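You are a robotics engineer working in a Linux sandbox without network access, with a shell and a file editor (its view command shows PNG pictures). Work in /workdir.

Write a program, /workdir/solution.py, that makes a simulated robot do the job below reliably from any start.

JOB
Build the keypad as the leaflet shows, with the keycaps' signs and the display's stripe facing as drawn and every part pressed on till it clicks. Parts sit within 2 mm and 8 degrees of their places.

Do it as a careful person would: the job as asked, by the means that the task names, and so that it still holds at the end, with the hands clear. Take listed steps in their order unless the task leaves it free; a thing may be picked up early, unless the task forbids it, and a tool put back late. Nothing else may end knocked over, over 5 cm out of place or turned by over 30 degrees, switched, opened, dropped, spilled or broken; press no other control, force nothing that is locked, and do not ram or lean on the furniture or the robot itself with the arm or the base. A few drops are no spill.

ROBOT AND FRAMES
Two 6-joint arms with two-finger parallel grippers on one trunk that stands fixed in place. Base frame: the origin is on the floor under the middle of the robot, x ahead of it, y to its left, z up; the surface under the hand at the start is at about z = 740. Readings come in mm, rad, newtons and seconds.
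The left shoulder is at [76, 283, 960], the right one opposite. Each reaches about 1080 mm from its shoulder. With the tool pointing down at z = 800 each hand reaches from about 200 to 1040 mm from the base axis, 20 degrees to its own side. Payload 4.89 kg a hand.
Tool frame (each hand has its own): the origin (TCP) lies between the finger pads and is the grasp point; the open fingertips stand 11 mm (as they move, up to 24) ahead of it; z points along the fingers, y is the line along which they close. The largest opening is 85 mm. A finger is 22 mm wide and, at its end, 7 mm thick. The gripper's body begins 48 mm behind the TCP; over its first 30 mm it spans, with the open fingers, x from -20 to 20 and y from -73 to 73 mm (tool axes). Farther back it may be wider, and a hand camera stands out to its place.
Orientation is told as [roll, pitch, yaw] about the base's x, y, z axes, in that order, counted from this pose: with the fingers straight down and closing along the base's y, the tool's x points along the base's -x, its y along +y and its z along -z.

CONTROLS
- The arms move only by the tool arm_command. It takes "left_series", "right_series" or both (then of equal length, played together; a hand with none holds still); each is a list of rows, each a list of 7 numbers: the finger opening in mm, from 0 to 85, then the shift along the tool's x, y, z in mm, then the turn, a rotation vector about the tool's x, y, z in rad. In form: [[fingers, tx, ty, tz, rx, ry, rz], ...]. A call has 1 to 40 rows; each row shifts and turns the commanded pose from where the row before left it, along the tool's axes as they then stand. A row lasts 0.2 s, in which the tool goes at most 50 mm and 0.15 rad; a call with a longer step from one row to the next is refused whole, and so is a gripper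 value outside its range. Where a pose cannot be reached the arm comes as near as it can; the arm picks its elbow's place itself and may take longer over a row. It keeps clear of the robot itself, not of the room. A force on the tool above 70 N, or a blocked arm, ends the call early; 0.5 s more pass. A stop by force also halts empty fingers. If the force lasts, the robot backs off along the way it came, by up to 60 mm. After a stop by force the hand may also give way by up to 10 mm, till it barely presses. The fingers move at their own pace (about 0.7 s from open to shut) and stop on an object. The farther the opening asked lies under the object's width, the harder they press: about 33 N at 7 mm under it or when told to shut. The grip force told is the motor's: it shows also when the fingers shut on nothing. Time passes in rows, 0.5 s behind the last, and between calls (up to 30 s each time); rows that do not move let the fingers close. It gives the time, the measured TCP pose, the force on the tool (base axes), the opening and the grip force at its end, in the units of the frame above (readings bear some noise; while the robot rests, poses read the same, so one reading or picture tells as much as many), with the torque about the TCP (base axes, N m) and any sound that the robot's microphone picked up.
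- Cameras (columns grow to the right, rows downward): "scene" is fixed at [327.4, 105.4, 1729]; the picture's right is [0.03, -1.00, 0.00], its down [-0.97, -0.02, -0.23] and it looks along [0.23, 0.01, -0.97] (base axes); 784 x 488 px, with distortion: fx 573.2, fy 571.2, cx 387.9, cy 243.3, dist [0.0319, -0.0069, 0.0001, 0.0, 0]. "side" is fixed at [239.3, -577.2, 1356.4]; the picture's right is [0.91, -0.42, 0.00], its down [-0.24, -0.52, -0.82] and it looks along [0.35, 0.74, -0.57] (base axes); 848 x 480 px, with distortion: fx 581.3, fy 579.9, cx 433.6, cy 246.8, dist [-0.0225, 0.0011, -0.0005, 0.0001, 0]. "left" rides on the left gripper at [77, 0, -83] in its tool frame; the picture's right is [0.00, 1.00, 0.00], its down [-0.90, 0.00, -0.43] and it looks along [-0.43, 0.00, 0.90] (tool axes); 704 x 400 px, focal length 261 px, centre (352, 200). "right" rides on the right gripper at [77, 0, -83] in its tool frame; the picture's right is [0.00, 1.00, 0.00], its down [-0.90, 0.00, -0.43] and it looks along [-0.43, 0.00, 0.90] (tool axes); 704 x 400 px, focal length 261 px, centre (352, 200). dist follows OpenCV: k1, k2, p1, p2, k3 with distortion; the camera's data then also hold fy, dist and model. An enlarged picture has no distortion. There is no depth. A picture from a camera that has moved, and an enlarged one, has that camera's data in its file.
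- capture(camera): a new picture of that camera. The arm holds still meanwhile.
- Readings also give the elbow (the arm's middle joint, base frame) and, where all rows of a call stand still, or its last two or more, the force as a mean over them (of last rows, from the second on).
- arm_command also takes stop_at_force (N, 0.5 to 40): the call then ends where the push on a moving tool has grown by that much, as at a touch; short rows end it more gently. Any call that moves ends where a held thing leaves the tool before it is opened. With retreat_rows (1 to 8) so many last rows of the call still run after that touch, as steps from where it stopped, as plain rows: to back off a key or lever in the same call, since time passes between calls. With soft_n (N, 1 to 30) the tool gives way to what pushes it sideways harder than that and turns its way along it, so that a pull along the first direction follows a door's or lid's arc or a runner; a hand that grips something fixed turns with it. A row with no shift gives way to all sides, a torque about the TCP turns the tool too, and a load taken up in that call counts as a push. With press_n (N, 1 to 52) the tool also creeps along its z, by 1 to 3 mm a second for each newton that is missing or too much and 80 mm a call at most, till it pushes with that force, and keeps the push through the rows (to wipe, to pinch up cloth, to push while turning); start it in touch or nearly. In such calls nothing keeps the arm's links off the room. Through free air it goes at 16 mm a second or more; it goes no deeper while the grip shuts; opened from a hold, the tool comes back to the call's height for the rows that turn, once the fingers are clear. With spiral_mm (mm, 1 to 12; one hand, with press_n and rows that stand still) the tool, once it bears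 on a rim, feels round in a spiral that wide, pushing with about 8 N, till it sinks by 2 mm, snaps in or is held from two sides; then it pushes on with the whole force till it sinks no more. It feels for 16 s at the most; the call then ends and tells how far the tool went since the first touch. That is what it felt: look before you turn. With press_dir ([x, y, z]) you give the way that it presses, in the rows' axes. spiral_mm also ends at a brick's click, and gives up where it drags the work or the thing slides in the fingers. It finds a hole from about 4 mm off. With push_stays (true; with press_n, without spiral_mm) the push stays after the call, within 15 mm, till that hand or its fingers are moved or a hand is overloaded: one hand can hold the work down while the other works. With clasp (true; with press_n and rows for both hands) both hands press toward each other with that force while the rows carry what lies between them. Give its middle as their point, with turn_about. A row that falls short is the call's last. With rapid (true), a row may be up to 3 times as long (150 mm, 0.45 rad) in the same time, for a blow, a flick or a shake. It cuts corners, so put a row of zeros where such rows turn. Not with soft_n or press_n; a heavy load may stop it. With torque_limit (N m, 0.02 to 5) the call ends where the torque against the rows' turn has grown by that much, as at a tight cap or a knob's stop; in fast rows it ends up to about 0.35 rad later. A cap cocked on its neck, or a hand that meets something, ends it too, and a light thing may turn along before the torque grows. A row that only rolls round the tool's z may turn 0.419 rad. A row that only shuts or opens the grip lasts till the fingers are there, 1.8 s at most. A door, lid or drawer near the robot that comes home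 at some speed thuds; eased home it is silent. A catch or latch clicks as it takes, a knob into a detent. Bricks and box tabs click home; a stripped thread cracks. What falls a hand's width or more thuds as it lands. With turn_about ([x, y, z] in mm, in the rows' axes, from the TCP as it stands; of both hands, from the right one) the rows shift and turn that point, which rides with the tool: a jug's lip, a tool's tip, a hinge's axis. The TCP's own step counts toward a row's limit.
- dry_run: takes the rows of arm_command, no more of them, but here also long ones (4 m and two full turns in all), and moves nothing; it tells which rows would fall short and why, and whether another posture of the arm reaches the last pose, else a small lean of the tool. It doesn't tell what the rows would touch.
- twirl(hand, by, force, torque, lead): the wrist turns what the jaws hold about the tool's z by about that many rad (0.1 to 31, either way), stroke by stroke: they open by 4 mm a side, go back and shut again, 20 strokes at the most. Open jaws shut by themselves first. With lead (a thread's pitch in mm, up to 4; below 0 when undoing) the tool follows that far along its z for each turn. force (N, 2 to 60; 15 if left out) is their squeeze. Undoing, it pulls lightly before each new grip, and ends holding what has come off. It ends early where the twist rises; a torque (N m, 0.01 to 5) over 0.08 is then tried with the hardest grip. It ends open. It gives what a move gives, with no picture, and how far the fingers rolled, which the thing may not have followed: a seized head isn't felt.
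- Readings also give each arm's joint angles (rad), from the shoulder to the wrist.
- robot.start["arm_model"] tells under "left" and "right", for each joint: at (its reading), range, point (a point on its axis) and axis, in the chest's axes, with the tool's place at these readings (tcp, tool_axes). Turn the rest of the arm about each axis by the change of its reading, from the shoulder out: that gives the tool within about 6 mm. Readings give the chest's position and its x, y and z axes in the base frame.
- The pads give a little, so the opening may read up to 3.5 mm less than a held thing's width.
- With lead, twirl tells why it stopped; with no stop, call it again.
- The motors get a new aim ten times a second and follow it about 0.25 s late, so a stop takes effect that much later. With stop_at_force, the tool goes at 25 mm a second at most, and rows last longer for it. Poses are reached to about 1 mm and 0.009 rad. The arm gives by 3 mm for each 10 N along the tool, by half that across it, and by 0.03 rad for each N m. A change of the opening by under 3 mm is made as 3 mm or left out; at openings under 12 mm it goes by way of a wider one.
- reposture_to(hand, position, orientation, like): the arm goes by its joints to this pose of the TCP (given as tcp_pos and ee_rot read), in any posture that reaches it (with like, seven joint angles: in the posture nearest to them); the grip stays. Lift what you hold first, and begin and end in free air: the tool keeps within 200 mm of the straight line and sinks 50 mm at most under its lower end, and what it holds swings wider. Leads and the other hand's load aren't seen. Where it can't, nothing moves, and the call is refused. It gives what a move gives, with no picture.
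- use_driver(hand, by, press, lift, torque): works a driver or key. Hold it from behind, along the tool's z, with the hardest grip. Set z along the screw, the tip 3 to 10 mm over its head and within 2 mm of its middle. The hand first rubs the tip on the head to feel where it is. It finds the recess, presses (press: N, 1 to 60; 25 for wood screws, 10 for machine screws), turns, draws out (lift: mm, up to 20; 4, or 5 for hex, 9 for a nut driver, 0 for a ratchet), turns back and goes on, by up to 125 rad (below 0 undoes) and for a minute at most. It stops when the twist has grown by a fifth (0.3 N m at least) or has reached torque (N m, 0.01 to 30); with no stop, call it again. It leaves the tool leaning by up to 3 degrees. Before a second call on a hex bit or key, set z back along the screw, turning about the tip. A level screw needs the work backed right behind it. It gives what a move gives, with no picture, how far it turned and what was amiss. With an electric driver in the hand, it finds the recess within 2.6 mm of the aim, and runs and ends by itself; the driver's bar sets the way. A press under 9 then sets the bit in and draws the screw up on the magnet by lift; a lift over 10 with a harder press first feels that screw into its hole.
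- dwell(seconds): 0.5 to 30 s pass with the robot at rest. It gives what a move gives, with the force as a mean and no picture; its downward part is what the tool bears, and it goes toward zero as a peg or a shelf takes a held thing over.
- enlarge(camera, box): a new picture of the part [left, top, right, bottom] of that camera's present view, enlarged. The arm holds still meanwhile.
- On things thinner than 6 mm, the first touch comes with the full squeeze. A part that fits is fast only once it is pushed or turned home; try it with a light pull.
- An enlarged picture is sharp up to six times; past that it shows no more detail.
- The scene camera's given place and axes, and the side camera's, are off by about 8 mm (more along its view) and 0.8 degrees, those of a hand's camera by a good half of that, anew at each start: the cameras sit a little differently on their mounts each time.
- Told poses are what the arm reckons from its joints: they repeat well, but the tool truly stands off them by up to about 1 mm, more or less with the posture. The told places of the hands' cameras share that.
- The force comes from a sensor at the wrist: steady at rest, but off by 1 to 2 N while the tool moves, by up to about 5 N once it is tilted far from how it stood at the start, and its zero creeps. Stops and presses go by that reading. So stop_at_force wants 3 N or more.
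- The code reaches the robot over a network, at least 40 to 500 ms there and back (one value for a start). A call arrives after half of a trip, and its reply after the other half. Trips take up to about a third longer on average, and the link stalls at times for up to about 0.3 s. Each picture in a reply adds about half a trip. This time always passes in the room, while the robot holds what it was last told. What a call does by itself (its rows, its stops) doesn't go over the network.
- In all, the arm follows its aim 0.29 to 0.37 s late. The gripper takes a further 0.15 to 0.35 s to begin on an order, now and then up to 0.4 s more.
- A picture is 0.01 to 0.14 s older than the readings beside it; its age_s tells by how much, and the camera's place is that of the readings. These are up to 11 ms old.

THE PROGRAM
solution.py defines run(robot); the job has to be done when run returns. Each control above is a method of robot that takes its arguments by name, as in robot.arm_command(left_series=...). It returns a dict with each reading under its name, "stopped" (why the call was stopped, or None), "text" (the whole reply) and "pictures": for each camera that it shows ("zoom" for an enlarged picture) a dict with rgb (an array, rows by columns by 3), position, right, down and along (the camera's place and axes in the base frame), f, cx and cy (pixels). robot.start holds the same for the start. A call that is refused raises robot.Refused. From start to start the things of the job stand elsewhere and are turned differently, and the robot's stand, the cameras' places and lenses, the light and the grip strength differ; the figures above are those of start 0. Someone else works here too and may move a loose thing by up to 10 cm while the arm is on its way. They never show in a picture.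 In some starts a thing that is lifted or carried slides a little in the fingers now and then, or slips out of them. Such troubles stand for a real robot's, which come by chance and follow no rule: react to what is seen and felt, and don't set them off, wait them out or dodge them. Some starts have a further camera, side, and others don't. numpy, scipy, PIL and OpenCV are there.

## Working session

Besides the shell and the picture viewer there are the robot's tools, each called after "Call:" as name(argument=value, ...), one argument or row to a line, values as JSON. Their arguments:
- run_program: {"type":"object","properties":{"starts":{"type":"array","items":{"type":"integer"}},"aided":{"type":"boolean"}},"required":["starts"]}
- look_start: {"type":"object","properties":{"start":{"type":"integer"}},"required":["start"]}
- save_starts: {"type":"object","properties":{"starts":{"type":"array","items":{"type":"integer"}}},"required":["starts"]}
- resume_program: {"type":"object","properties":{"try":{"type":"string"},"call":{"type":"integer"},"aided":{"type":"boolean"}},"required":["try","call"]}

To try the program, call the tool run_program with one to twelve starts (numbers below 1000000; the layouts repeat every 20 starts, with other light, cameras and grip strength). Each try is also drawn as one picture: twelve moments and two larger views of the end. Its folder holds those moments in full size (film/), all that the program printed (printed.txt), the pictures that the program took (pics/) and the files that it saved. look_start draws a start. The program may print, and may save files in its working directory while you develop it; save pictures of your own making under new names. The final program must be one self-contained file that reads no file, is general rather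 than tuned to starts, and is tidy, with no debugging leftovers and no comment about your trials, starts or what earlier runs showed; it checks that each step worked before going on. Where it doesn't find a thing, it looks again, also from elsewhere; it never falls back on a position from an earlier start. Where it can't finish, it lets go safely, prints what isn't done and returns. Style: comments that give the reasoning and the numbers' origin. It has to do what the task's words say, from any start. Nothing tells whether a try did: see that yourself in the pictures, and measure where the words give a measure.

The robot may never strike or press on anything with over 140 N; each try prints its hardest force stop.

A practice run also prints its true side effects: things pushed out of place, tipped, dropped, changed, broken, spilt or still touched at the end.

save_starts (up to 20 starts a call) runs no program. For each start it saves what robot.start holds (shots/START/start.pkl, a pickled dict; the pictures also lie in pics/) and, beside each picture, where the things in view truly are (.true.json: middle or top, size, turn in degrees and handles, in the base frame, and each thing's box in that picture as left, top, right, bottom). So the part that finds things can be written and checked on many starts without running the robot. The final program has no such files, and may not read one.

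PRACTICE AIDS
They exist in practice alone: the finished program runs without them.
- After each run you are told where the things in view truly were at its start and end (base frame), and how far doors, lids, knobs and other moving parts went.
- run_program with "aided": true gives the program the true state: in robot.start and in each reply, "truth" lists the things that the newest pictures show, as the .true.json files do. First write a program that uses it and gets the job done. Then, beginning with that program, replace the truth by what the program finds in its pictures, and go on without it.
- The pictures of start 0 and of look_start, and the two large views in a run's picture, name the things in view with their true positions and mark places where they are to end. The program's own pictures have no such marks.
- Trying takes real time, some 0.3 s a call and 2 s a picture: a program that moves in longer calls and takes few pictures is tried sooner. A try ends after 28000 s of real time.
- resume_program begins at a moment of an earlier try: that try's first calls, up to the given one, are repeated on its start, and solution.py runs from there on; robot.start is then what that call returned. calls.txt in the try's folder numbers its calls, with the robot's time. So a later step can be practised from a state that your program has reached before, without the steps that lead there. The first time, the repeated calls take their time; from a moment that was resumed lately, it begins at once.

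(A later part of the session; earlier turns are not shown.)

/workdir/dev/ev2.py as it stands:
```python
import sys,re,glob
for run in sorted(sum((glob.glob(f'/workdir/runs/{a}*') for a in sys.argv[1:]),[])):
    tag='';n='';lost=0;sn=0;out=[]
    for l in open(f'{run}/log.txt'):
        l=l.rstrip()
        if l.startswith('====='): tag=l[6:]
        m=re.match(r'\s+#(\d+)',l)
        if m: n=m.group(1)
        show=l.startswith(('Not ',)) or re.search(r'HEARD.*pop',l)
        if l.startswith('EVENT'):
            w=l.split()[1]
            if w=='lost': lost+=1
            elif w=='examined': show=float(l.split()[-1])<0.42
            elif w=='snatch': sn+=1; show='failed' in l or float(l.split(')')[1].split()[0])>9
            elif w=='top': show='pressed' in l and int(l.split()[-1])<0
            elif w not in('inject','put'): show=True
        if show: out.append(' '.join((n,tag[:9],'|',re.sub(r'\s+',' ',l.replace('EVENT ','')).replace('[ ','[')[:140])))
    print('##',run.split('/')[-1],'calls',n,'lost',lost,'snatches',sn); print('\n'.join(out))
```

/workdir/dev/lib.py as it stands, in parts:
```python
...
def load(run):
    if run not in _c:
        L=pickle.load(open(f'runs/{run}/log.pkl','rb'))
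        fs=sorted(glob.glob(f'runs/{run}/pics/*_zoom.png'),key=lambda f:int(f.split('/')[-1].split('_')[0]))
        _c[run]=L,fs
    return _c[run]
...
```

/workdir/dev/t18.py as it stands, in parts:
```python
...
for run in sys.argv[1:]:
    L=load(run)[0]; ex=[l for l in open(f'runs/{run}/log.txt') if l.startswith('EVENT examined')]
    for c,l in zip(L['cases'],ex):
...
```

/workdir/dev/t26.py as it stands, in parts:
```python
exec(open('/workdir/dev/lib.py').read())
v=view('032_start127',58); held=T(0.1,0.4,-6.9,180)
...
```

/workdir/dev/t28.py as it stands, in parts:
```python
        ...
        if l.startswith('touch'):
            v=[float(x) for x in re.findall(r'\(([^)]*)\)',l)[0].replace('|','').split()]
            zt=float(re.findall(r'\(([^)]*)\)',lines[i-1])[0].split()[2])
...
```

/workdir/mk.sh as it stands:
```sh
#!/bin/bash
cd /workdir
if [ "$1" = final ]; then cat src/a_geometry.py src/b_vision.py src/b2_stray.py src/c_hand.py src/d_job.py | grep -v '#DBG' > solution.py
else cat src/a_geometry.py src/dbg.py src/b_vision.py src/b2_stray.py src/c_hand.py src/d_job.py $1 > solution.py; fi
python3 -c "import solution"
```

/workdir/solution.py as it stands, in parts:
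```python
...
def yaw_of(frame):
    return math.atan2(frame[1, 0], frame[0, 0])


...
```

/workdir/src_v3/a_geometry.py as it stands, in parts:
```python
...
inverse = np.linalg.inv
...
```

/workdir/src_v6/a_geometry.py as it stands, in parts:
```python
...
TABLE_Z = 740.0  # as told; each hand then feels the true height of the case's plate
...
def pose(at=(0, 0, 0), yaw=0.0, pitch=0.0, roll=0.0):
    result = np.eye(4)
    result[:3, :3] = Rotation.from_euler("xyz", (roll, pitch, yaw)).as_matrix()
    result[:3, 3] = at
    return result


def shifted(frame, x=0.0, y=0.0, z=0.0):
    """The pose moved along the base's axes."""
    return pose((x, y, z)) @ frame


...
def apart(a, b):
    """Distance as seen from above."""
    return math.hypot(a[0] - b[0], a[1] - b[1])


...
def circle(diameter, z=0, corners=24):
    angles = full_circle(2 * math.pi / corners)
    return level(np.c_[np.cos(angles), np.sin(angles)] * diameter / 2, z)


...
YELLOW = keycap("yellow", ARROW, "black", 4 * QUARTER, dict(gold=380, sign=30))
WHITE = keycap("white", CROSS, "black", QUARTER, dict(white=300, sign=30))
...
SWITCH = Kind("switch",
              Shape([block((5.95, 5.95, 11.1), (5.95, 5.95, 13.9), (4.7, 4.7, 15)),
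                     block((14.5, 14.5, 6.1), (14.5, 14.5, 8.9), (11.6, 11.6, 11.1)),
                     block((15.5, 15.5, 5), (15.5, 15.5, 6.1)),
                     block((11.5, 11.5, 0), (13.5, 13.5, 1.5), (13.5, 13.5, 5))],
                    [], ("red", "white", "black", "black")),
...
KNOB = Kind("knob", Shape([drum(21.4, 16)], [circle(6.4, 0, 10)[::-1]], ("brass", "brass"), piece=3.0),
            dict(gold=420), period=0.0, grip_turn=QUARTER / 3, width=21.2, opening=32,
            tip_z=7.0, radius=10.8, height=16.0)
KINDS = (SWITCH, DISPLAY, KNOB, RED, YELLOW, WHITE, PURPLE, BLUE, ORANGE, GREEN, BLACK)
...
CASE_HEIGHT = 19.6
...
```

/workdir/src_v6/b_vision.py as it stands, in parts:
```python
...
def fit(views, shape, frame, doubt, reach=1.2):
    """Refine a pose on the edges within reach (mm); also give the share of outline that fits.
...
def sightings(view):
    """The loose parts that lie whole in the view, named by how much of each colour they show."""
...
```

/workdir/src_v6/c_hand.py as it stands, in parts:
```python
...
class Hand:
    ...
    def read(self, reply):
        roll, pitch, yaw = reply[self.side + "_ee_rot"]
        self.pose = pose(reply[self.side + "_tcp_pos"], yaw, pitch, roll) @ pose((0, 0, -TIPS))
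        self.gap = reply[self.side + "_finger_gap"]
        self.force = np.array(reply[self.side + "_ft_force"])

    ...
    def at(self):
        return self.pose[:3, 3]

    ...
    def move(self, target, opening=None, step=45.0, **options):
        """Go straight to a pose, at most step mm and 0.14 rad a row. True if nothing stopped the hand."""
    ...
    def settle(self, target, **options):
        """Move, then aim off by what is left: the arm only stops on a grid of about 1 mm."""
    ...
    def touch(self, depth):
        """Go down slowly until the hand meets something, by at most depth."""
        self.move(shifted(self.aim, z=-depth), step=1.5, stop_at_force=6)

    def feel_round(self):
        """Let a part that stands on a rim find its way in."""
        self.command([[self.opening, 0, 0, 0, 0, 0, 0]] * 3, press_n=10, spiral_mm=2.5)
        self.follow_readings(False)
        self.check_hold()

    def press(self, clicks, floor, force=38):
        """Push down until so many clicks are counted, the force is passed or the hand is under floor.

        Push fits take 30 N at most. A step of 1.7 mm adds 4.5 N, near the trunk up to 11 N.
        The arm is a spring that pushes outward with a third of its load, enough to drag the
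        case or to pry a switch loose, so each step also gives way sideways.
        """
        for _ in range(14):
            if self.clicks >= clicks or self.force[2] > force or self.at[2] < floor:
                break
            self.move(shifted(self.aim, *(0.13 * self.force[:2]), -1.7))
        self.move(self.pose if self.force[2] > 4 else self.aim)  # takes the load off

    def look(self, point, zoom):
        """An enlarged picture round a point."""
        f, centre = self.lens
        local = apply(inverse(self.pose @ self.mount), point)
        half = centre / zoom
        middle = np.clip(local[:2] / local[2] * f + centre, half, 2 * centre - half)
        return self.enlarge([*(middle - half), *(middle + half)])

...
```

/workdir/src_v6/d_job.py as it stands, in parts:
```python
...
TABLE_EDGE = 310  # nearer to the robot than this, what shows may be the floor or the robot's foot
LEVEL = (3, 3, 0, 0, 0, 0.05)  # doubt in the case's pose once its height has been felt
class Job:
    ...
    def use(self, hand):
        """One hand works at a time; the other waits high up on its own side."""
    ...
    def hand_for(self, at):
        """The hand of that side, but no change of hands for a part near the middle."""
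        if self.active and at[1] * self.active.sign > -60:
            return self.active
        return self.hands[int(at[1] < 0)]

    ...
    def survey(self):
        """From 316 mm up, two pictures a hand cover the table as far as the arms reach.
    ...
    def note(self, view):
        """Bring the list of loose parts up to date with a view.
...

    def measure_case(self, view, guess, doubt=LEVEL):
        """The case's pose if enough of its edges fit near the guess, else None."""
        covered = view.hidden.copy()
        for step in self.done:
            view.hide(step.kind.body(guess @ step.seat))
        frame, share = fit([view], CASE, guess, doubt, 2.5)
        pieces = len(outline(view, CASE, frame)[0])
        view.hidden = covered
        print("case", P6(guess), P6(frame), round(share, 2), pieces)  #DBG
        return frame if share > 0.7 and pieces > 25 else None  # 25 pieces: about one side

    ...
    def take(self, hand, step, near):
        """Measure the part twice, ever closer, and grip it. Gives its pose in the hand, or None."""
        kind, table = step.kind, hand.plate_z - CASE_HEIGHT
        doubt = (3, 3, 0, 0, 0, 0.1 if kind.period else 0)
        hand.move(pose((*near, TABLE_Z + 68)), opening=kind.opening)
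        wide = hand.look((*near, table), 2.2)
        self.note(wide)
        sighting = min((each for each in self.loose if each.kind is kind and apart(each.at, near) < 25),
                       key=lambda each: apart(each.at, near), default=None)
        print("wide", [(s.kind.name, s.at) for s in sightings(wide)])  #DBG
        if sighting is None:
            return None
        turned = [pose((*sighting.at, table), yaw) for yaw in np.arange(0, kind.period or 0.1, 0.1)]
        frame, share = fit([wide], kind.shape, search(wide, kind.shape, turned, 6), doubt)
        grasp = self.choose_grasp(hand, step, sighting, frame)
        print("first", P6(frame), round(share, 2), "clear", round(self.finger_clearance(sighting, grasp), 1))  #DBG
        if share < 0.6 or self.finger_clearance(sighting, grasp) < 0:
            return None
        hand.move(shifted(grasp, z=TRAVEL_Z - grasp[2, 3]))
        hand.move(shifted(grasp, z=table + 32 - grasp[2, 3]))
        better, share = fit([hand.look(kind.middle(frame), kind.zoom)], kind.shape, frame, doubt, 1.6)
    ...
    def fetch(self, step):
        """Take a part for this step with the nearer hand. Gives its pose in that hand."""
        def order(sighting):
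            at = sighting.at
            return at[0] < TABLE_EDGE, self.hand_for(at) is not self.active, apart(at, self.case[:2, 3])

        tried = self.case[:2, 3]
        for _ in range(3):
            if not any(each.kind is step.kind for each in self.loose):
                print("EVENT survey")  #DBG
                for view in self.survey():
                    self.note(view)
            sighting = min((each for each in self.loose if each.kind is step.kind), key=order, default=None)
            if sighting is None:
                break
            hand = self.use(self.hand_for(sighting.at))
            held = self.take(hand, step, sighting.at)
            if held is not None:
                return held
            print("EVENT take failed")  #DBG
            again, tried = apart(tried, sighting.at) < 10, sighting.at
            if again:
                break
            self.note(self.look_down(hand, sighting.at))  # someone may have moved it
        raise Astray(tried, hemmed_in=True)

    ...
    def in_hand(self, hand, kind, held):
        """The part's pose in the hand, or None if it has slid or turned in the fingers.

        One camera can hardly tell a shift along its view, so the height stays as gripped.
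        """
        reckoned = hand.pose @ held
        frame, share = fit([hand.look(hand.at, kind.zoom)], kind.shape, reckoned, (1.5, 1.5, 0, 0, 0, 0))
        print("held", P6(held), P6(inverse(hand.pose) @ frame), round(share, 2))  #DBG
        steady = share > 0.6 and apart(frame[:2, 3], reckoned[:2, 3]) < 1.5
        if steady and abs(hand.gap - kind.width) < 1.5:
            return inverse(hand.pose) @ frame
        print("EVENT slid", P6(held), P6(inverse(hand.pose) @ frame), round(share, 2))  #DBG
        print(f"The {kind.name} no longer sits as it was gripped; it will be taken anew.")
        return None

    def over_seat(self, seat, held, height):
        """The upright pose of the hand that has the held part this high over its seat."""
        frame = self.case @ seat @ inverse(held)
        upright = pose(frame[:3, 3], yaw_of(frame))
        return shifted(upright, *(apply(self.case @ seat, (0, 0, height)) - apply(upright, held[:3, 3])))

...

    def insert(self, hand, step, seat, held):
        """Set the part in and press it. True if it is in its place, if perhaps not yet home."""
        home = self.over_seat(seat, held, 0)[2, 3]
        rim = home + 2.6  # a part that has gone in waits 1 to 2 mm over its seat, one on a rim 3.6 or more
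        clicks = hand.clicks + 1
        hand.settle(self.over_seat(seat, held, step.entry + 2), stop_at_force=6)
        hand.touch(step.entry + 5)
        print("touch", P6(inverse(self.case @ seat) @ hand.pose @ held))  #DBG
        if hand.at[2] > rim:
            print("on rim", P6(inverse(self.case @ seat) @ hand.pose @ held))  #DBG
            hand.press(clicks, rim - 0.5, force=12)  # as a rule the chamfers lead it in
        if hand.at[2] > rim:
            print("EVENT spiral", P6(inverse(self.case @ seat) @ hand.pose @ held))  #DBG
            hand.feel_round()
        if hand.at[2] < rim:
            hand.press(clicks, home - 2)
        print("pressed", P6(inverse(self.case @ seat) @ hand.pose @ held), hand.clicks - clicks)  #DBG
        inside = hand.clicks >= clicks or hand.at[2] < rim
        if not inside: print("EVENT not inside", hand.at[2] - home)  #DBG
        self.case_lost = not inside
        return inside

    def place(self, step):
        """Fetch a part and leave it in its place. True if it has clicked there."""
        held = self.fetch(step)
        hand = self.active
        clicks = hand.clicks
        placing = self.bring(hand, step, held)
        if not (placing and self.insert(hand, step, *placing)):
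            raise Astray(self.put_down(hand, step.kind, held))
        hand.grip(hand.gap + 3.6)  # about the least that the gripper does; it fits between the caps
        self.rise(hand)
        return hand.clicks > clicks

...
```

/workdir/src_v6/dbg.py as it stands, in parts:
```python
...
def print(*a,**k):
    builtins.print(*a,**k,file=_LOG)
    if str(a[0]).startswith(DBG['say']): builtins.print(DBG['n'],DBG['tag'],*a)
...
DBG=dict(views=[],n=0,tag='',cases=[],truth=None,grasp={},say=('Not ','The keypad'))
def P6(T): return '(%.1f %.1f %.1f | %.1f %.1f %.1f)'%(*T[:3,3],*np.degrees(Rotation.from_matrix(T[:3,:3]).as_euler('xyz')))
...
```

```bash
cd /workdir && python3 - <<'E'
p='src/d_job.py'; s=open(p).read()
def rep(a,b):
    global s
    assert s.count(a)==1,a
    s=s.replace(a,b)
rep('''        reckoned = hand.pose @ held
        frame, share = fit([hand.look(hand.at, kind.zoom)], kind.shape, reckoned, (1.5, 1.5, 0, 0, 0, 0))
''','''        reckoned, doubt = hand.pose @ held, (1.5, 1.5, 0, 0, 0, 0.01 * (kind.period > 0))
        frame, share = fit([hand.look(hand.at, kind.zoom)], kind.shape, reckoned, doubt)
''')
rep('''        One camera can hardly tell a shift along its view, so the height stays as gripped.
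''','''        One camera can hardly tell a shift along its view, so the height stays as gripped. The pads
        square a part to about a degree.
''')
rep('''    def measure_case(self, view, guess, doubt=LEVEL):
''','''    def listed(self, kind):
        return [each for each in self.loose if each.kind is kind]

    def look_close(self, hand, at, opening):
        """A view from just over a loose part, which also brings the list up to date."""
        hand.move(pose((*at, TABLE_Z + 68)), opening=opening)
        view = hand.look((*at, hand.plate_z - CASE_HEIGHT), 2.2)
        self.note(view)
        return view

    def relist(self, kind):
        """Survey anew for a kind of part. From that far it may get a wrong name, so if need be
        look closely at the others, first at those whose name is listed most often."""
        print("EVENT survey")  #DBG
        for view in self.survey():
            self.note(view)
        for other in sorted(self.loose, key=lambda each: -len(self.listed(each.kind))):
            if not self.listed(kind) and other.at[0] > TABLE_EDGE:
                print("EVENT close look", other.kind.name, other.at)  #DBG
                self.look_close(self.use(self.hand_for(other.at)), other.at, kind.opening)

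    def measure_case(self, view, guess, doubt=LEVEL):
''')
rep('''        hand.move(pose((*near, TABLE_Z + 68)), opening=kind.opening)
        wide = hand.look((*near, table), 2.2)
        self.note(wide)
        sighting = min((each for each in self.loose if each.kind is kind and apart(each.at, near) < 25),
                       key=lambda each: apart(each.at, near), default=None)
        print("wide", [(s.kind.name, s.at) for s in sightings(wide)])  #DBG
        if sighting is None:
            return None
''','''        wide = self.look_close(hand, near, kind.opening)
        sighting = min(self.listed(kind), key=lambda each: apart(each.at, near), default=None)
        print("wide", [(s.kind.name, s.at) for s in sightings(wide)])  #DBG
        if sighting is None or apart(sighting.at, near) > 25:
            return None
''')
rep('''            if not any(each.kind is step.kind for each in self.loose):
                print("EVENT survey")  #DBG
                for view in self.survey():
                    self.note(view)
            sighting = min((each for each in self.loose if each.kind is step.kind), key=order, default=None)
''','''            if not self.listed(step.kind):
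                self.relist(step.kind)
            sighting = min(self.listed(step.kind), key=order, default=None)
''')
a=s.index('    def insert(self'); b=s.index('    def place(self')
s=s[:a]+'''    def insert(self, hand, step, seat, held):
        """Set the part in and press it. True if it is in its place, if perhaps not yet home.

        The chamfers lead it in from about 1 mm off. If it stays on the rim, it tries all round.
        """
        home = self.over_seat(seat, held, 0)[2, 3]
        rim = home + 0.7 * step.entry  # a part that has gone in waits 1 to 2 mm over its seat
        clicks = hand.clicks + 1
        for offset in ((0, 0, 0), *circle(2.6, 0, 6)):
            hand.settle(shifted(self.over_seat(seat, held, step.entry + 2), *offset), stop_at_force=6)
            hand.touch(step.entry + 5)
            print("touch", P6(inverse(self.case @ seat) @ hand.pose @ held))  #DBG
            if hand.at[2] > rim:
                print("on rim", P6(inverse(self.case @ seat) @ hand.pose @ held))  #DBG
                hand.press(clicks, rim - 0.5, force=12)
            if hand.at[2] < rim:
                hand.press(clicks, home - 2)
            if hand.at[2] < rim or hand.clicks >= clicks:
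                print("pressed", P6(inverse(self.case @ seat) @ hand.pose @ held), hand.clicks - clicks)  #DBG
                return True
            print("EVENT peck missed", P6(inverse(self.case @ seat) @ hand.pose @ held))  #DBG
        print("EVENT not inside", hand.at[2] - home)  #DBG
        self.case_lost = True
        return False

'''+s[b:]
open(p,'w').write(s)
p='src/c_hand.py'; s=open(p).read()
a=s.index('    def feel_round'); b=s.index('    def press(')
s=s[:a]+s[b:]
open(p,'w').write(s)
E
cat > src/x_offset.py <<'E'

_insert, _RNG = Job.insert, np.random.default_rng(5)
def insert(job, hand, step, seat, held):
    angle, size = _RNG.uniform(0, 6.28), _RNG.uniform(1.2, 2.0)
    print("EVENT offset", round(size, 1))
    return _insert(job, hand, step, seat, shifted(held, size * math.cos(angle), size * math.sin(angle)))
Job.insert = insert
E
./mk.sh src/x_offset.py; grep -n "case_lost" src/d_job.py
```

```text
39:        self.case_lost = False
179:        self.case, self.case_lost = pose(np.r_[frame[:2, 3], hand.plate_z], yaw_of(frame)), False
367:            gaps = [self.case_clearance(at) - 15 - 100 * self.case_lost for at in lane]
429:            if wide or self.case_lost or self.case_clearance(near) < 60:
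599:        self.case_lost = True
624:        self.case_lost = True
```

Call:
run_program(
  starts=[147,138,141],
)

```text
start 147: the program ran to its end; ended at 673 s after 580 calls; force stops 0; side effects: none; picture: runs/033_start147/film.png
truly, at the start (base frame, mm): keypad case middle [336.0, 172.0, 756.0], turned 168.0 degrees; key switch middle [594.0, 66.0, 748.0], turned -161.0 degrees; key switch middle [660.0, 325.0, 748.0], turned 34.0 degrees; key switch middle [644.0, 187.0, 748.0], turned -104.0 degrees; key switch middle [586.0, 185.0, 748.0], turned 132.0 degrees; key switch middle [599.0, 126.0, 748.0], turned 141.0 degrees; key switch middle [547.0, 271.0, 748.0], turned -121.0 degrees; key switch middle [678.0, 111.0, 748.0], turned 122.0 degrees; key switch middle [518.0, -176.0, 748.0], turned -86.0 degrees; red keycap middle [531.0, -301.0, 745.0], turned 14.0 degrees; yellow keycap middle [545.0, -74.0, 745.0], turned 75.0 degrees; white keycap middle [556.0, -139.0, 745.0], turned 67.0 degrees; purple keycap middle [639.0, -19.0, 745.0], turned 76.0 degrees; blue keycap middle [694.0, -71.0, 745.0], turned 58.0 degrees; orange keycap middle [627.0, -56.0, 745.0], turned 102.0 degrees; green keycap middle [706.0, -293.0, 745.0], turned 122.0 degrees
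truly, at the end (base frame, mm): keypad case middle [336.0, 173.0, 756.0], turned 168.0 degrees; key switch middle [382.0, 200.0, 763.0], turned 168.0 degrees; key switch middle [303.0, 217.0, 763.0], turned -11.0 degrees; key switch middle [356.0, 206.0, 763.0], turned -102.0 degrees; key switch middle [324.0, 184.0, 763.0], turned 168.0 degrees; key switch middle [297.0, 189.0, 763.0], turned 168.0 degrees; key switch middle [350.0, 178.0, 763.0], turned -101.0 degrees; key switch middle [330.0, 211.0, 763.0], turned 168.0 degrees; key switch middle [377.0, 173.0, 763.0], turned 168.0 degrees; red keycap middle [377.0, 173.0, 771.0], turned -12.0 degrees; yellow keycap middle [350.0, 178.0, 771.0], turned 168.0 degrees; white keycap middle [324.0, 184.0, 771.0], turned 79.0 degrees; purple keycap middle [297.0, 189.0, 771.0], turned -11.0 degrees; blue keycap middle [382.0, 200.0, 771.0], turned 168.0 degrees; orange keycap middle [356.0, 206.0, 771.0], turned 168.0 degrees; green keycap middle [330.0, 211.0, 771.0], turned 168.0 degrees
578 right knob The keypad is built.

start 138: the program ran to its end; ended at 1019 s after 637 calls; force stops 0; side effects: none; picture: runs/033_start138/film.png
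truly, at the start (base frame, mm): keypad case middle [612.0, -26.0, 756.0], turned -89.0 degrees; key switch middle [518.0, 167.0, 748.0], turned 17.0 degrees; key switch middle [528.0, 98.0, 748.0], turned -120.0 degrees; key switch middle [623.0, 197.0, 748.0], turned -169.0 degrees; key switch middle [567.0, 174.0, 748.0], turned 18.0 degrees; key switch middle [572.0, 94.0, 748.0], turned -118.0 degrees; key switch middle [448.0, 38.0, 748.0], turned -83.0 degrees; key switch middle [566.0, -191.0, 748.0], turned 125.0 degrees; key switch middle [483.0, -74.0, 748.0], turned -31.0 degrees; red keycap middle [519.0, -135.0, 745.0], turned -60.0 degrees; yellow keycap middle [611.0, -329.0, 745.0], turned -172.0 degrees; white keycap middle [618.0, -285.0, 745.0], turned -160.0 degrees; purple keycap middle [730.0, -66.0, 745.0], turned 80.0 degrees; blue keycap middle [450.0, -32.0, 745.0], turned 136.0 degrees; orange keycap middle [737.0, -378.0, 745.0], turned -74.0 degrees; green keycap middle [482.0, -332.0, 745.0], turned 96.0 degrees
truly, at the end (base frame, mm): keypad case middle [610.0, -25.0, 756.0], turned -90.0 degrees; key switch middle [574.0, -38.0, 763.0], turned -90.0 degrees; key switch middle [574.0, 16.0, 763.0], turned -179.0 degrees; key switch middle [574.0, -65.0, 763.0], turned 90.0 degrees; key switch middle [574.0, -11.0, 763.0], turned -90.0 degrees; key switch middle [602.0, -65.0, 763.0], turned -179.0 degrees; key switch middle [602.0, -38.0, 763.0], turned 1.0 degrees; key switch middle [602.0, -11.0, 763.0], turned -179.0 degrees; key switch middle [602.0, 16.0, 763.0], turned 0.0 degrees; red keycap middle [602.0, 16.0, 771.0], turned 1.0 degrees; yellow keycap middle [602.0, -11.0, 771.0], turned -90.0 degrees; white keycap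 middle [602.0, -38.0, 771.0], turned -89.0 degrees; purple keycap middle [602.0, -65.0, 771.0], turned 91.0 degrees; blue keycap middle [574.0, 16.0, 771.0], turned -89.0 degrees; orange keycap middle [574.0, -11.0, 771.0], turned -90.0 degrees; green keycap middle [574.0, -38.0, 771.0], turned -89.0 degrees
635 right knob The keypad is built.

start 141: the program ran to its end; ended at 1062 s after 739 calls; force stops 0; side effects: none; picture: runs/033_start141/film.png
truly, at the start (base frame, mm): keypad case middle [543.0, 113.0, 756.0], turned -88.0 degrees; key switch middle [596.0, 391.0, 748.0], turned -116.0 degrees; key switch middle [436.0, 10.0, 748.0], turned -151.0 degrees; key switch middle [451.0, 248.0, 748.0], turned 124.0 degrees; key switch middle [634.0, 5.0, 748.0], turned 78.0 degrees; key switch middle [393.0, 185.0, 748.0], turned -141.0 degrees; key switch middle [594.0, 219.0, 748.0], turned 56.0 degrees; key switch middle [544.0, -60.0, 748.0], turned 162.0 degrees; key switch middle [649.0, -77.0, 748.0], turned 20.0 degrees; red keycap middle [661.0, -129.0, 745.0], turned -121.0 degrees; yellow keycap middle [740.0, -116.0, 745.0], turned -31.0 degrees; white keycap middle [676.0, 282.0, 745.0], turned -15.0 degrees; purple keycap middle [687.0, 98.0, 745.0], turned 126.0 degrees; blue keycap middle [375.0, -65.0, 745.0], turned 125.0 degrees; orange keycap middle [336.0, 56.0, 745.0], turned 133.0 degrees; green keycap middle [569.0, 2.0, 745.0], turned 176.0 degrees
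truly, at the end (base frame, mm): keypad case middle [542.0, 113.0, 756.0], turned -88.0 degrees; key switch middle [505.0, 125.0, 763.0], turned -178.0 degrees; key switch middle [534.0, 99.0, 763.0], turned -178.0 degrees; key switch middle [535.0, 72.0, 763.0], turned 2.0 degrees; key switch middle [533.0, 126.0, 763.0], turned 91.0 degrees; key switch middle [504.0, 152.0, 763.0], turned -178.0 degrees; key switch middle [532.0, 153.0, 763.0], turned 2.0 degrees; key switch middle [506.0, 98.0, 763.0], turned -88.0 degrees; key switch middle [507.0, 71.0, 763.0], turned 92.0 degrees; red keycap middle [532.0, 153.0, 771.0], turned -88.0 degrees; yellow keycap middle [533.0, 126.0, 771.0], turned -88.0 degrees; white keycap middle [534.0, 99.0, 771.0], turned -89.0 degrees; purple keycap middle [535.0, 72.0, 771.0], turned 91.0 degrees; blue keycap middle [504.0, 152.0, 771.0], turned -88.0 degrees; orange keycap middle [505.0, 125.0, 771.0], turned -89.0 degrees; green keycap middle [506.0, 98.0, 771.0], turned -88.0 degrees
737 right knob The keypad is built.
```

```bash
cd /workdir && for r in runs/033_*; do echo $r; awk '/^=====/{tag=$2" "$3} /^EVENT offset/{o=$3;n=0} /peck missed/{n++} /^pressed/{printf "%s:%s/%d(%s) ", substr(tag,1,3),o,n,$NF} /not inside/{printf "%s:%s/FAIL ",tag,o}' $r/log.txt; echo; grep -o 'F \[[^]]*\]' $r/log.txt | tr -d 'F[]' | awk '{m=sqrt($1*$1+$2*$2+$3*$3); if(m>M)M=m}END{print "maxF",M}'; done; python3 dev/ev2.py 033_ | grep -v -E "offset|peck missed"
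```

```text
runs/033_start138
swi:1.8/1(0) swi:1.4/5(0) swi:1.5/0(0) swi:1.2/0(0) swi:2.0/0(0) swi:1.4/3(0) swi:2.0/2(0) swi:1.9/5(0) dis:1.6/0(0) red:1.2/0(0) yel:1.4/0(0) whi:1.3/0(0) pur:1.9/0(0) blu:1.9/0(0) ora:1.2/0(0) gre:1.2/0(0) bla:1.5/0(0) lef:1.5/0(-1) rig:1.5/0(0) 
maxF 20.9767
runs/033_start141
swi:1.8/0(0) swi:1.4/2(0) swi:1.5/1(0) swi:1.2/0(0) swi:2.0/5(0) swi:1.4/0(0) swi:2.0/6(0) swi:1.9/0(0) dis:1.6/0(0) red:1.2/0(0) yel:1.4/0(0) whi:1.3/0(0) pur:1.9/0(0) blu:1.9/0(0) ora:1.2/0(0) gre:1.2/0(0) bla:1.5/0(0) lef:1.5/0(-1) rig:1.5/1(0) 
maxF 20.0544
runs/033_start147
swi:1.8/1(0) swi:1.4/3(0) swi:1.5/0(0) swi:1.2/0(0) swi:2.0/1(0) swi:1.4/0(0) swi:2.0/3(0) swi:1.9/1(0) dis:1.6/1(0) red:1.2/0(0) yel:1.4/0(0) whi:1.3/0(0) pur:1.9/1(0) blu:1.9/0(0) ora:1.2/0(0) gre:1.2/0(0) bla:1.5/0(0) lef:1.5/0(0) rig:1.5/0(0) 
maxF 18.1339
## 033_start138 calls 637 lost 0 snatches 0
633 right kno | final [0.96 0.48 0.46 0.56 0.98 0.85 0.8 0.83 0.5 0.82 0.82]
635 right kno | final [0.92 0.93]
## 033_start141 calls 739 lost 2 snatches 3
396 switch 8 | examined [620. -40. 748.2] (618.6 -38.0 748.2 | 4.0 73.7 62.8) 0.86 0.41
737 right kno | final [0.96 1. 0.8 0.98 1. 0.83 0.89 0.93 0.94 0.82 0.82]
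## 033_start147 calls 580 lost 0 snatches 0
39 switch 1 | take failed
578 right kno | final [0.85 1. 0.98 0.87 0.78 1. 1. 0.98 1. 0.82 0.65]
```

```bash
cd /workdir && for r in runs/033_start138 runs/033_start141; do awk '/===== left knob/{f=1} /===== right knob/{f=0} f' $r/log.txt | awk '/^held/{g=1} g' | cut -c1-130; echo; done
```

```text
held (-0.2 0.0 -6.8 | -0.0 -0.2 -30.2) (-0.2 0.3 -6.8 | -0.0 -0.2 -30.2) 1.0
   #575 view 85
case (609.9 -26.5 759.4 | 0.0 0.0 -89.7) (609.0 -24.4 759.4 | 0.0 0.0 -90.1) 0.92 65
EVENT offset 1.5
   #576 r 1 (640.1 20.3 781.3 | 0.1 0.1 30.2) gap 20.7 F [-0.2 -0.3 -0.3] {'stop_at_force': 6}  
   #577 r 1 (641.3 20.3 781.3 | 0.1 0.1 30.2) gap 20.7 F [-0.3  0.  -0.6]   
   #578 r 11 (640.5 21.2 775.5 | 0.2 0.1 30.2) gap 20.7 F [-0.9  0.  -0.9] {'stop_at_force': 6} stopped in row 7 (right hand): the
touch (-0.2 1.3 6.5 | 0.0 0.0 0.1)
   #579 r 1 (640.5 21.0 775.6 | 0.3 0.0 30.3) gap 20.7 F [-1.1  2.4  1.1]   
   #580 r 1 (640.3 20.9 772.7 | 0.2 0.1 30.2) gap 20.7 F [-0.6  0.4 -0.4]   
   #581 r 1 (640.5 20.9 771.2 | 0.2 0.1 30.2) gap 20.7 F [-0.4  0.3 -0.8]   
   #582 r 1 (640.3 20.7 769.6 | 0.1 0.1 30.2) gap 20.7 F [-0.2  0.1 -0.7]   
   #583 r 1 (640.4 20.8 769.5 | 0.1 0.1 30.2) gap 20.7 F [-1.2 -0.4  3.4]   
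   #584 r 1 (640.4 20.9 769.5 | 0.1 0.1 30.2) gap 20.7 F [-1.9 -0.7  5.7]   
   #585 r 1 (640.5 21.0 769.4 | 0.2 0.0 30.3) gap 20.7 F [-2.2  0.9  9.3]   
   #586 r 1 (640.5 21.1 769.3 | 0.2 -0.1 30.3) gap 20.7 F [-3.2  0.8 13.1]   
   #587 r 1 (640.5 21.1 768.5 | 0.1 -0.2 30.2) gap 20.7 F [-0.9  0.5 13.6]   
   #588 r 1 (640.6 21.1 766.6 | 0.1 -0.2 30.2) gap 20.7 F [-0.8  0.1 13.8]   
   #589 r 1 (640.5 20.8 766.7 | 0.2 -0.3 30.3) gap 20.7 F [-0.7  1.7  2.1]   
pressed (-0.3 1.0 -2.3 | 0.3 -0.3 0.2) -1
   #590 r 1 (640.9 20.6 765.9 | -0.0 -0.3 30.2) gap 24.0 F [ 0.  -0.1 -0.2]   
   #591 r 1 (640.6 20.3 789.1 | -0.0 -0.3 30.2) gap 24.0 F [-0.6  0.1 -1.1]   
   #592 r 4 (638.7 -25.4 928.7 | -0.2 -0.4 0.0) gap 24.0 F [-0.8 -0.3 -1.1]   
   #593 view 86
case (609.0 -24.4 759.4 | 0.0 0.0 -90.1) (610.4 -24.6 759.4 | 0.0 0.0 -90.1) 1.0 98
   #594 r 4 (641.7 20.6 789.4 | -0.3 -0.3 0.2) gap 0.0 F [-0.4 -0.1 -0.5]   
   #595 r 10 (641.5 20.9 779.4 | -0.2 -0.3 0.1) gap 0.0 F [-0.4  0.2  0.1] {'stop_at_force': 6} stopped in row 10 (right hand): th
EVENT top press 1.2
   #596 r 1 (641.5 20.9 779.3 | -0.2 -0.3 0.2) gap 0.0 F [-1.4 -0.6  3.7]   
   #597 r 1 (641.5 21.0 779.3 | -0.2 -0.3 0.2) gap 0.0 F [-1.7 -0.9  5.8]   
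   #598 r 1 (641.6 20.9 779.2 | -0.0 -0.4 0.2) gap 0.0 F [-2.8  0.4  9.2]   
   #599 r 1 (641.5 21.1 779.1 | -0.2 -0.5 0.1) gap 0.0 F [-1.8 -1.7 13.3]   
   #600 r 1 (641.5 21.1 779.0 | -0.1 -0.6 0.2) gap 0.0 F [-1.7 -0.5 15.1]   
   #601 r 1 (641.3 20.8 778.4 | -0.1 -0.4 0.1) gap 0.0 F [-2.5 -1.1 16.7]   HEARD snap
   #602 r 1 (641.3 20.8 778.6 | -0.2 -0.3 0.1) gap 0.0 F [-0.4  0.4  0. ]   
EVENT top pressed 0.4 0
   #603 r 1 (641.2 20.7 789.7 | -0.2 -0.4 0.2) gap 0.0 F [-0.8 -0.1 -0.9]   

held (-0.0 0.0 -6.7 | -0.3 0.3 -30.3) (-0.0 -0.1 -6.7 | -0.3 0.3 -30.3) 0.95
   #672 view 121
case (542.9 113.4 759.8 | 0.0 0.0 -88.3) (542.2 113.1 759.8 | 0.0 0.0 -87.6) 1.0 65
EVENT offset 1.5
   #673 r 1 (570.6 159.0 782.4 | 0.0 -0.3 32.7) gap 21.3 F [-0.7  1.   0.9] {'stop_at_force': 6}  
   #674 r 1 (571.8 159.1 782.4 | 0.0 -0.3 32.7) gap 21.3 F [-0.4  0.8  0.6]   
   #675 r 11 (571.4 159.6 770.3 | 0.0 -0.3 32.7) gap 21.3 F [-0.5  0.9  1.8] {'stop_at_force': 6} stopped in row 11 (right hand): 
touch (-0.2 0.6 1.0 | -0.1 0.1 0.0)
   #676 r 1 (571.5 159.6 770.2 | 0.0 -0.3 32.7) gap 21.3 F [-1.3 -0.4  4.9]   
   #677 r 1 (571.6 159.7 770.2 | 0.0 -0.3 32.7) gap 21.3 F [-1.5 -1.   7. ]   
   #678 r 1 (571.7 159.7 770.1 | 0.1 -0.4 32.7) gap 21.3 F [-2.7  0.3 10.5]   
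   #679 r 1 (571.8 159.8 769.9 | -0.1 -0.5 32.7) gap 21.3 F [-1.6 -1.8 14.3]   
   #680 r 1 (571.9 159.9 768.8 | -0.0 -0.6 32.7) gap 21.3 F [-1.2  0.3 14.2]   
   #681 r 1 (571.9 159.8 767.1 | -0.0 -0.6 32.7) gap 21.3 F [-1.1  0.5 14.4]   
   #682 r 1 (571.9 159.8 767.3 | -0.0 -0.6 32.7) gap 21.3 F [-1.3 -0.1  3.5]   
pressed (0.4 0.9 -2.0 | 0.1 -0.2 -0.0) -1
   #683 r 1 (572.1 159.2 766.6 | -0.0 -0.6 32.7) gap 24.9 F [-0.3  0.6  0.9]   
   #684 r 1 (571.9 159.4 790.5 | -0.0 -0.7 32.7) gap 24.9 F [0.  0.4 0.8]   
   #685 r 14 (433.5 -401.5 998.8 | 0.3 0.1 0.4) gap 24.9 F [-0.4  0.5  0.9]   
   #686 l 8 (572.4 113.4 929.6 | -0.1 0.1 0.1) gap 22.1 F [0.7 0.6 0.3]   
   #687 view 122
case (542.2 113.1 760.1 | 0.0 0.0 -90.6) (542.9 113.1 760.1 | 0.0 0.0 -88.5) 1.0 98
   #688 l 4 (572.9 159.9 790.3 | -0.2 0.0 0.1) gap 0.0 F [0.5 0.3 0.4]   
   #689 l 10 (572.9 159.9 780.2 | -0.2 0.0 0.1) gap 0.0 F [0.9 0.1 1.1] {'stop_at_force': 6} stopped in row 10 (left hand): the fo
EVENT top press 1.3
   #690 l 1 (572.9 159.9 780.1 | -0.2 0.0 0.1) gap 0.0 F [-0.3  0.5  5.4]   
   #691 l 1 (572.9 159.8 780.0 | -0.2 0.0 0.1) gap 0.0 F [-0.9  1.   8. ]   
   #692 l 1 (572.9 159.8 779.9 | -0.2 0.0 0.1) gap 0.0 F [-2.   1.6 12.6]   
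   #693 l 1 (572.9 159.9 779.8 | -0.1 0.0 0.1) gap 0.0 F [-3.4  1.8 17.3]   
   #694 l 1 (572.8 159.9 778.9 | -0.1 -0.1 0.1) gap 0.0 F [-1.9  1.9 17.6]   HEARD snap
   #695 l 1 (572.8 159.9 779.0 | -0.2 0.0 0.1) gap 0.0 F [0.7 0.2 1.5]   
EVENT top pressed 0.1 0
   #696 l 1 (572.5 159.7 789.6 | -0.2 0.0 0.1) gap 0.0 F [0.2 0.5 0. ]   
```

```bash
cd /workdir && sed -n '/===== switch 1/,/===== switch 2/p' runs/033_start147/log.txt | head -24 | cut -c1-170
cat > src/x_misname.py <<'E'

_sightings = sightings
def sightings(view):
    found = _sightings(view)
    if view.hand_pose[2, 3] > 1000:
        for each in found:
            if each.kind is YELLOW: each.kind = KNOB
            if each.kind is SWITCH and each.at[1] > 250: each.kind = WHITE
    return found
E
./mk.sh src/x_misname.py
```

```text
===== switch 1
   #35 r 9 (519.0 -177.8 807.6 | 0.1 0.1 -0.2) gap 24.8 F [ 0.   0.  -0.1]   
   #36 view 14
wide [('yellow keycap', array([544.8 , -75.21])), ('switch', array([ 518.71, -175.05]))]
first (519.1 -176.0 740.4 | 0.0 0.0 3.3) 0.91 clear 16.6
   #37 r 1 (519.3 -176.4 788.7 | 0.0 0.0 3.2) gap 24.8 F [-0.6 -0.2  0.1]   
   #38 r 1 (519.2 -176.2 772.1 | 0.0 -0.1 3.2) gap 24.8 F [ 0.2 -0.3 -0.1]   
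   #39 view 15
second (519.1 -176.0 740.4 | 0.0 0.0 3.3) 0.0
EVENT take failed
   #40 r 1 (519.1 -176.4 790.2 | 0.0 -0.1 3.2) gap 24.8 F [ 0.1 -0.2 -0.5]   
   #41 r 4 (518.9 -177.8 949.6 | 0.1 -0.2 0.0) gap 84.8 F [ 0.1  0.  -0.1]   
   #42 view 16
   #43 r 4 (528.2 -102.9 807.4 | 0.1 0.0 0.0) gap 24.4 F [ 0.2 -0.5  0.4]   
   #44 view 17
wide [('knob', array([578.23, -29.46])), ('black keycap', array([ 574.67, -194.36])), ('white keycap', array([ 555.9 , -138.92])), ('yellow keycap', array([544.21, -74.4 
first (527.8 -101.7 740.4 | 0.0 0.0 5.7) 0.89 clear 3.2
   #45 r 12 (528.6 -101.6 790.2 | 0.2 0.0 95.8) gap 24.4 F [-0.1  0.   0.1]   
   #46 r 1 (527.8 -101.2 772.5 | 0.1 0.0 95.7) gap 24.4 F [ 0.2 -0.2  0.1]   
   #47 view 18
second (527.8 -101.7 740.4 | 0.0 0.0 6.0) 0.92
   #48 r 6 (527.8 -101.3 745.3 | 0.2 0.0 95.7) gap 24.4 F [-0.3 -0.4  0.5] {'stop_at_force': 8}  
   #49 r 1 (527.9 -101.3 746.4 | 0.2 0.0 95.7) gap 24.4 F [-0.2 -0.1  0.4]   
   #50 r 1 (527.9 -101.3 746.4 | 0.2 0.0 95.7) gap 14.4 F [-0.1 -0.6  0.6]   
```

Call:
run_program(
  starts=[152,161],
)

```text
start 152: the program ran to its end; ended at 674 s after 560 calls; force stops 0; side effects: none; picture: runs/034_start152/film.png
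truly, at the start (base frame, mm): keypad case middle [656.0, -10.0, 756.0], turned -80.0 degrees; key switch middle [690.0, -128.0, 748.0], turned -42.0 degrees; key switch middle [675.0, 241.0, 748.0], turned 49.0 degrees; key switch middle [487.0, -1.0, 748.0], turned 161.0 degrees; key switch middle [776.0, 302.0, 748.0], turned 18.0 degrees; key switch middle [544.0, -15.0, 748.0], turned 132.0 degrees; key switch middle [630.0, 242.0, 748.0], turned -36.0 degrees; key switch middle [527.0, 262.0, 748.0], turned 159.0 degrees; key switch middle [484.0, 87.0, 748.0], turned -168.0 degrees; red keycap middle [771.0, -128.0, 745.0], turned -175.0 degrees; yellow keycap middle [500.0, -73.0, 745.0], turned 121.0 degrees; white keycap middle [772.0, 135.0, 745.0], turned 158.0 degrees; purple keycap middle [604.0, -151.0, 745.0], turned 99.0 degrees; blue keycap middle [842.0, -283.0, 745.0], turned -10.0 degrees; orange keycap middle [687.0, -402.0, 745.0], turned -151.0 degrees; green keycap middle [703.0, -321.0, 745.0], turned -158.0 degrees
truly, at the end (base frame, mm): keypad case middle [656.0, -10.0, 756.0], turned -80.0 degrees; key switch middle [645.0, 2.0, 763.0], turned 10.0 degrees; key switch middle [613.0, 24.0, 763.0], turned 9.0 degrees; key switch middle [650.0, -25.0, 763.0], turned -170.0 degrees; key switch middle [622.0, -30.0, 763.0], turned -79.0 degrees; key switch middle [641.0, 29.0, 763.0], turned -171.0 degrees; key switch middle [618.0, -3.0, 763.0], turned -80.0 degrees; key switch middle [627.0, -56.0, 763.0], turned 100.0 degrees; key switch middle [655.0, -51.0, 763.0], turned 100.0 degrees; red keycap middle [641.0, 29.0, 771.0], turned -81.0 degrees; yellow keycap middle [645.0, 2.0, 771.0], turned -80.0 degrees; white keycap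 middle [650.0, -25.0, 771.0], turned 100.0 degrees; purple keycap middle [655.0, -51.0, 771.0], turned 100.0 degrees; blue keycap middle [613.0, 24.0, 771.0], turned -81.0 degrees; orange keycap middle [618.0, -3.0, 771.0], turned -80.0 degrees; green keycap middle [622.0, -30.0, 771.0], turned -80.0 degrees
558 right knob The keypad is built.

start 161: the program ran to its end; ended at 783 s after 536 calls; force stops 0; side effects: none; picture: runs/034_start161/film.png
truly, at the start (base frame, mm): keypad case middle [543.0, 113.0, 756.0], turned -88.0 degrees; key switch middle [596.0, 391.0, 748.0], turned -116.0 degrees; key switch middle [436.0, 10.0, 748.0], turned -151.0 degrees; key switch middle [451.0, 248.0, 748.0], turned 124.0 degrees; key switch middle [634.0, 5.0, 748.0], turned 78.0 degrees; key switch middle [393.0, 185.0, 748.0], turned -141.0 degrees; key switch middle [594.0, 219.0, 748.0], turned 56.0 degrees; key switch middle [544.0, -60.0, 748.0], turned 162.0 degrees; key switch middle [649.0, -77.0, 748.0], turned 20.0 degrees; red keycap middle [661.0, -129.0, 745.0], turned -121.0 degrees; yellow keycap middle [740.0, -116.0, 745.0], turned -31.0 degrees; white keycap middle [676.0, 282.0, 745.0], turned -15.0 degrees; purple keycap middle [687.0, 98.0, 745.0], turned 126.0 degrees; blue keycap middle [375.0, -65.0, 745.0], turned 125.0 degrees; orange keycap middle [336.0, 56.0, 745.0], turned 133.0 degrees; green keycap middle [569.0, 2.0, 745.0], turned 176.0 degrees
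truly, at the end (base frame, mm): keypad case middle [543.0, 112.0, 756.0], turned -88.0 degrees; key switch middle [508.0, 71.0, 763.0], turned -178.0 degrees; key switch middle [534.0, 126.0, 763.0], turned -89.0 degrees; key switch middle [506.0, 125.0, 763.0], turned 2.0 degrees; key switch middle [533.0, 153.0, 763.0], turned -178.0 degrees; key switch middle [507.0, 98.0, 763.0], turned -178.0 degrees; key switch middle [505.0, 152.0, 763.0], turned 2.0 degrees; key switch middle [535.0, 99.0, 763.0], turned -88.0 degrees; key switch middle [536.0, 72.0, 763.0], turned 92.0 degrees; red keycap middle [533.0, 153.0, 771.0], turned -89.0 degrees; yellow keycap middle [534.0, 126.0, 771.0], turned -88.0 degrees; white keycap middle [535.0, 99.0, 771.0], turned -89.0 degrees; purple keycap middle [536.0, 72.0, 771.0], turned 92.0 degrees; blue keycap middle [505.0, 152.0, 771.0], turned -88.0 degrees; orange keycap middle [506.0, 125.0, 771.0], turned -89.0 degrees; green keycap middle [507.0, 98.0, 771.0], turned -88.0 degrees
534 right knob The keypad is built.
```

```bash
cd /workdir && python3 dev/ev2.py 034_; grep -h "^held" runs/033_*/log.txt runs/034_*/log.txt | awk '{print $NF}' | sort -n | head -8 | tr '\n' ' '
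```

```text
## 034_start152 calls 560 lost 0 snatches 0
184 switch 7 | survey
193 switch 7 | close look white keycap [776.69 302.34]
220 switch 8 | survey
229 switch 8 | close look knob [837.09 -353.32]
232 switch 8 | close look knob [595.58 -308.75]
234 switch 8 | close look knob [499.37 -72.13]
236 switch 8 | close look white keycap [770.96 134.86]
239 switch 8 | close look white keycap [524.9 262.61]
558 right kno | final [0.97 1. 0.85 1. 1. 0.94 0.75 0.85 0.83 0.88 0.88]
## 034_start161 calls 536 lost 0 snatches 0
206 switch 8 | survey
215 switch 8 | close look knob [834.63 -108.22]
218 switch 8 | close look knob [740.15 -116.51]
220 switch 8 | close look knob [462.92 -143.88]
222 switch 8 | close look white keycap [678.98 279.92]
225 switch 8 | close look white keycap [600.33 389.38]
534 right kno | final [0.95 1. 0.85 0.87 1. 0.87 0.89 0.94 1. 0.82 0.88]
0.62 0.76 0.79 0.8 0.8 0.81 0.82 0.82 
```

```bash
cd /workdir && ./mk.sh && cat > dev/t27.py <<'E'
import sys,re
sys.path.insert(0,'/workdir/dev')
from lib import *
def parse(s):
    v=[float(x) for x in s.replace('|','').split()]
    return pose(v[:3],*np.radians(v[3:][::-1]))
import glob
for run in [r.split('/')[-1] for r in sorted(glob.glob('runs/03[234]_*')+glob.glob('runs/02[345]_*'))]:
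  try: lines=open(f'runs/{run}/log.txt').read().split('\n'); load(run)
  except Exception as e: continue
  for l in lines:
    if l.startswith('====='): tag=l[6:]
    m=re.match(r'\s+#\d+ view (\d+)',l)
    if m: vi=int(m.group(1))
    if l.startswith('held'):
        held=parse(re.findall(r'\(([^)]*)\)',l)[0])
        kind=SWITCH if 'switch' in tag else KNOB if 'knob' in tag else next(k for k in KINDS if k.name==tag)
        v=view(run,vi); r=v.hand_pose@held
        f0,s0=fit([v],kind.shape,r,(1.5,1.5,0,0,0,0))
        f1,s1=fit([v],kind.shape,r,(1.5,1.5,0,0,0,0.01*(kind.period>0)))
        if min(s0,s1)<0.7:
            print(run,tag[:9],vi,round(s0,2),round(s1,2),P6(inverse(r)@f1))
E
python3 dev/t27.py
```

```text
023_start5 display 152 0.65 0.96 (-0.0 0.9 0.0 | 0.0 0.0 1.0)
025_start12 orange ke 216 0.14 0.14 (0.3 0.2 0.0 | -0.0 0.0 -0.1)
032_start112 left knob 153 0.67 0.67 (0.1 0.2 0.0 | -0.0 0.0 0.0)
032_start127 display 58 0.6 0.88 (-0.0 -0.0 0.0 | 0.0 0.0 -1.1)
032_start127 display 67 0.56 0.9 (-0.2 -0.0 0.0 | 0.0 0.0 -1.1)
032_start127 display 76 0.58 0.94 (-0.3 0.0 0.0 | 0.0 0.0 -1.7)
032_start127 display 85 0.6 0.94 (0.0 0.0 0.0 | 0.0 0.0 -0.8)
032_start127 display 94 0.62 0.9 (-0.0 0.0 0.0 | 0.0 0.0 -0.8)
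032_start127 yellow ke 111 0.26 0.59 (0.3 1.4 0.0 | 0.0 0.0 7.8)
033_start141 right kno 125 0.62 0.62 (1.1 0.7 0.0 | 0.0 0.0 -0.0)
```

```bash
cd /workdir && python3 - <<'E'
p='src/d_job.py'; s=open(p).read()
def rep(a,b):
    global s
    assert s.count(a)==1,a
    s=s.replace(a,b)
rep('''        steady = share > 0.6 and apart(frame[:2, 3], reckoned[:2, 3]) < 1.5
''','''        off = inverse(reckoned) @ frame
        steady = share > 0.6 and norm(off[:3, 3]) < 1.5 and abs(yaw_of(off)) < 0.05
''')
open(p,'w').write(s)
E
./mk.sh final; cp solution.py final_035.py; wc solution.py; awk 'length>110' solution.py | head; grep -n -i -E "dbg|EVENT|pickle|open\(|spiral|trial|start [0-9]|run [0-9]" solution.py; grep -n "print(" solution.py; python3 -m pyflakes solution.py 2>&1 | head
```

```text
 1590 10013 78861 solution.py
363:        trial = nudged(start, change)
364:        return np.concatenate([each.misses(trial) for each in edges] + [values / doubt[free]])
1128:            values = least_squares(lambda trial: np.concatenate(misses(trial)), values, x_scale="jac",
844:            print(f"A part has slipped out of the {self.side} hand; it will be looked for.")
1430:        print(f"The {kind.name} no longer sits as it was gripped; it will be taken anew.")
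1585:        print("The keypad is built.")
1588:        print(f"Not done: {', '.join(left)}. Stopped at the first of these: {trouble}.")
python3.13: No module named pyflakes
```

```bash
cd /workdir && python3 - <<'E'
import ast,re
src=open('solution.py').read(); t=ast.parse(src)
names=[n.name for n in ast.walk(t) if isinstance(n,(ast.FunctionDef,ast.ClassDef))]
names+=[x.id for n in t.body if isinstance(n,ast.Assign) for tt in n.targets for x in ast.walk(tt) if isinstance(x,ast.Name)]
names+=[(a.asname or a.name) for n in t.body if isinstance(n,(ast.Import,ast.ImportFrom)) for a in n.names]
print([n for n in names if len(re.findall(r'\b'+n+r'\b',src))<2])
for f in ast.walk(t):
    if isinstance(f,ast.FunctionDef):
        st={x.id for x in ast.walk(f) if isinstance(x,ast.Name) and isinstance(x.ctx,ast.Store)}|{a.arg for a in f.args.args}
        ld={x.id for x in ast.walk(f) if isinstance(x,ast.Name) and isinstance(x.ctx,ast.Load)}
        u=st-ld-{'_','self'}
        if u: print(f.name,u)
E
```

```text
['run']
```

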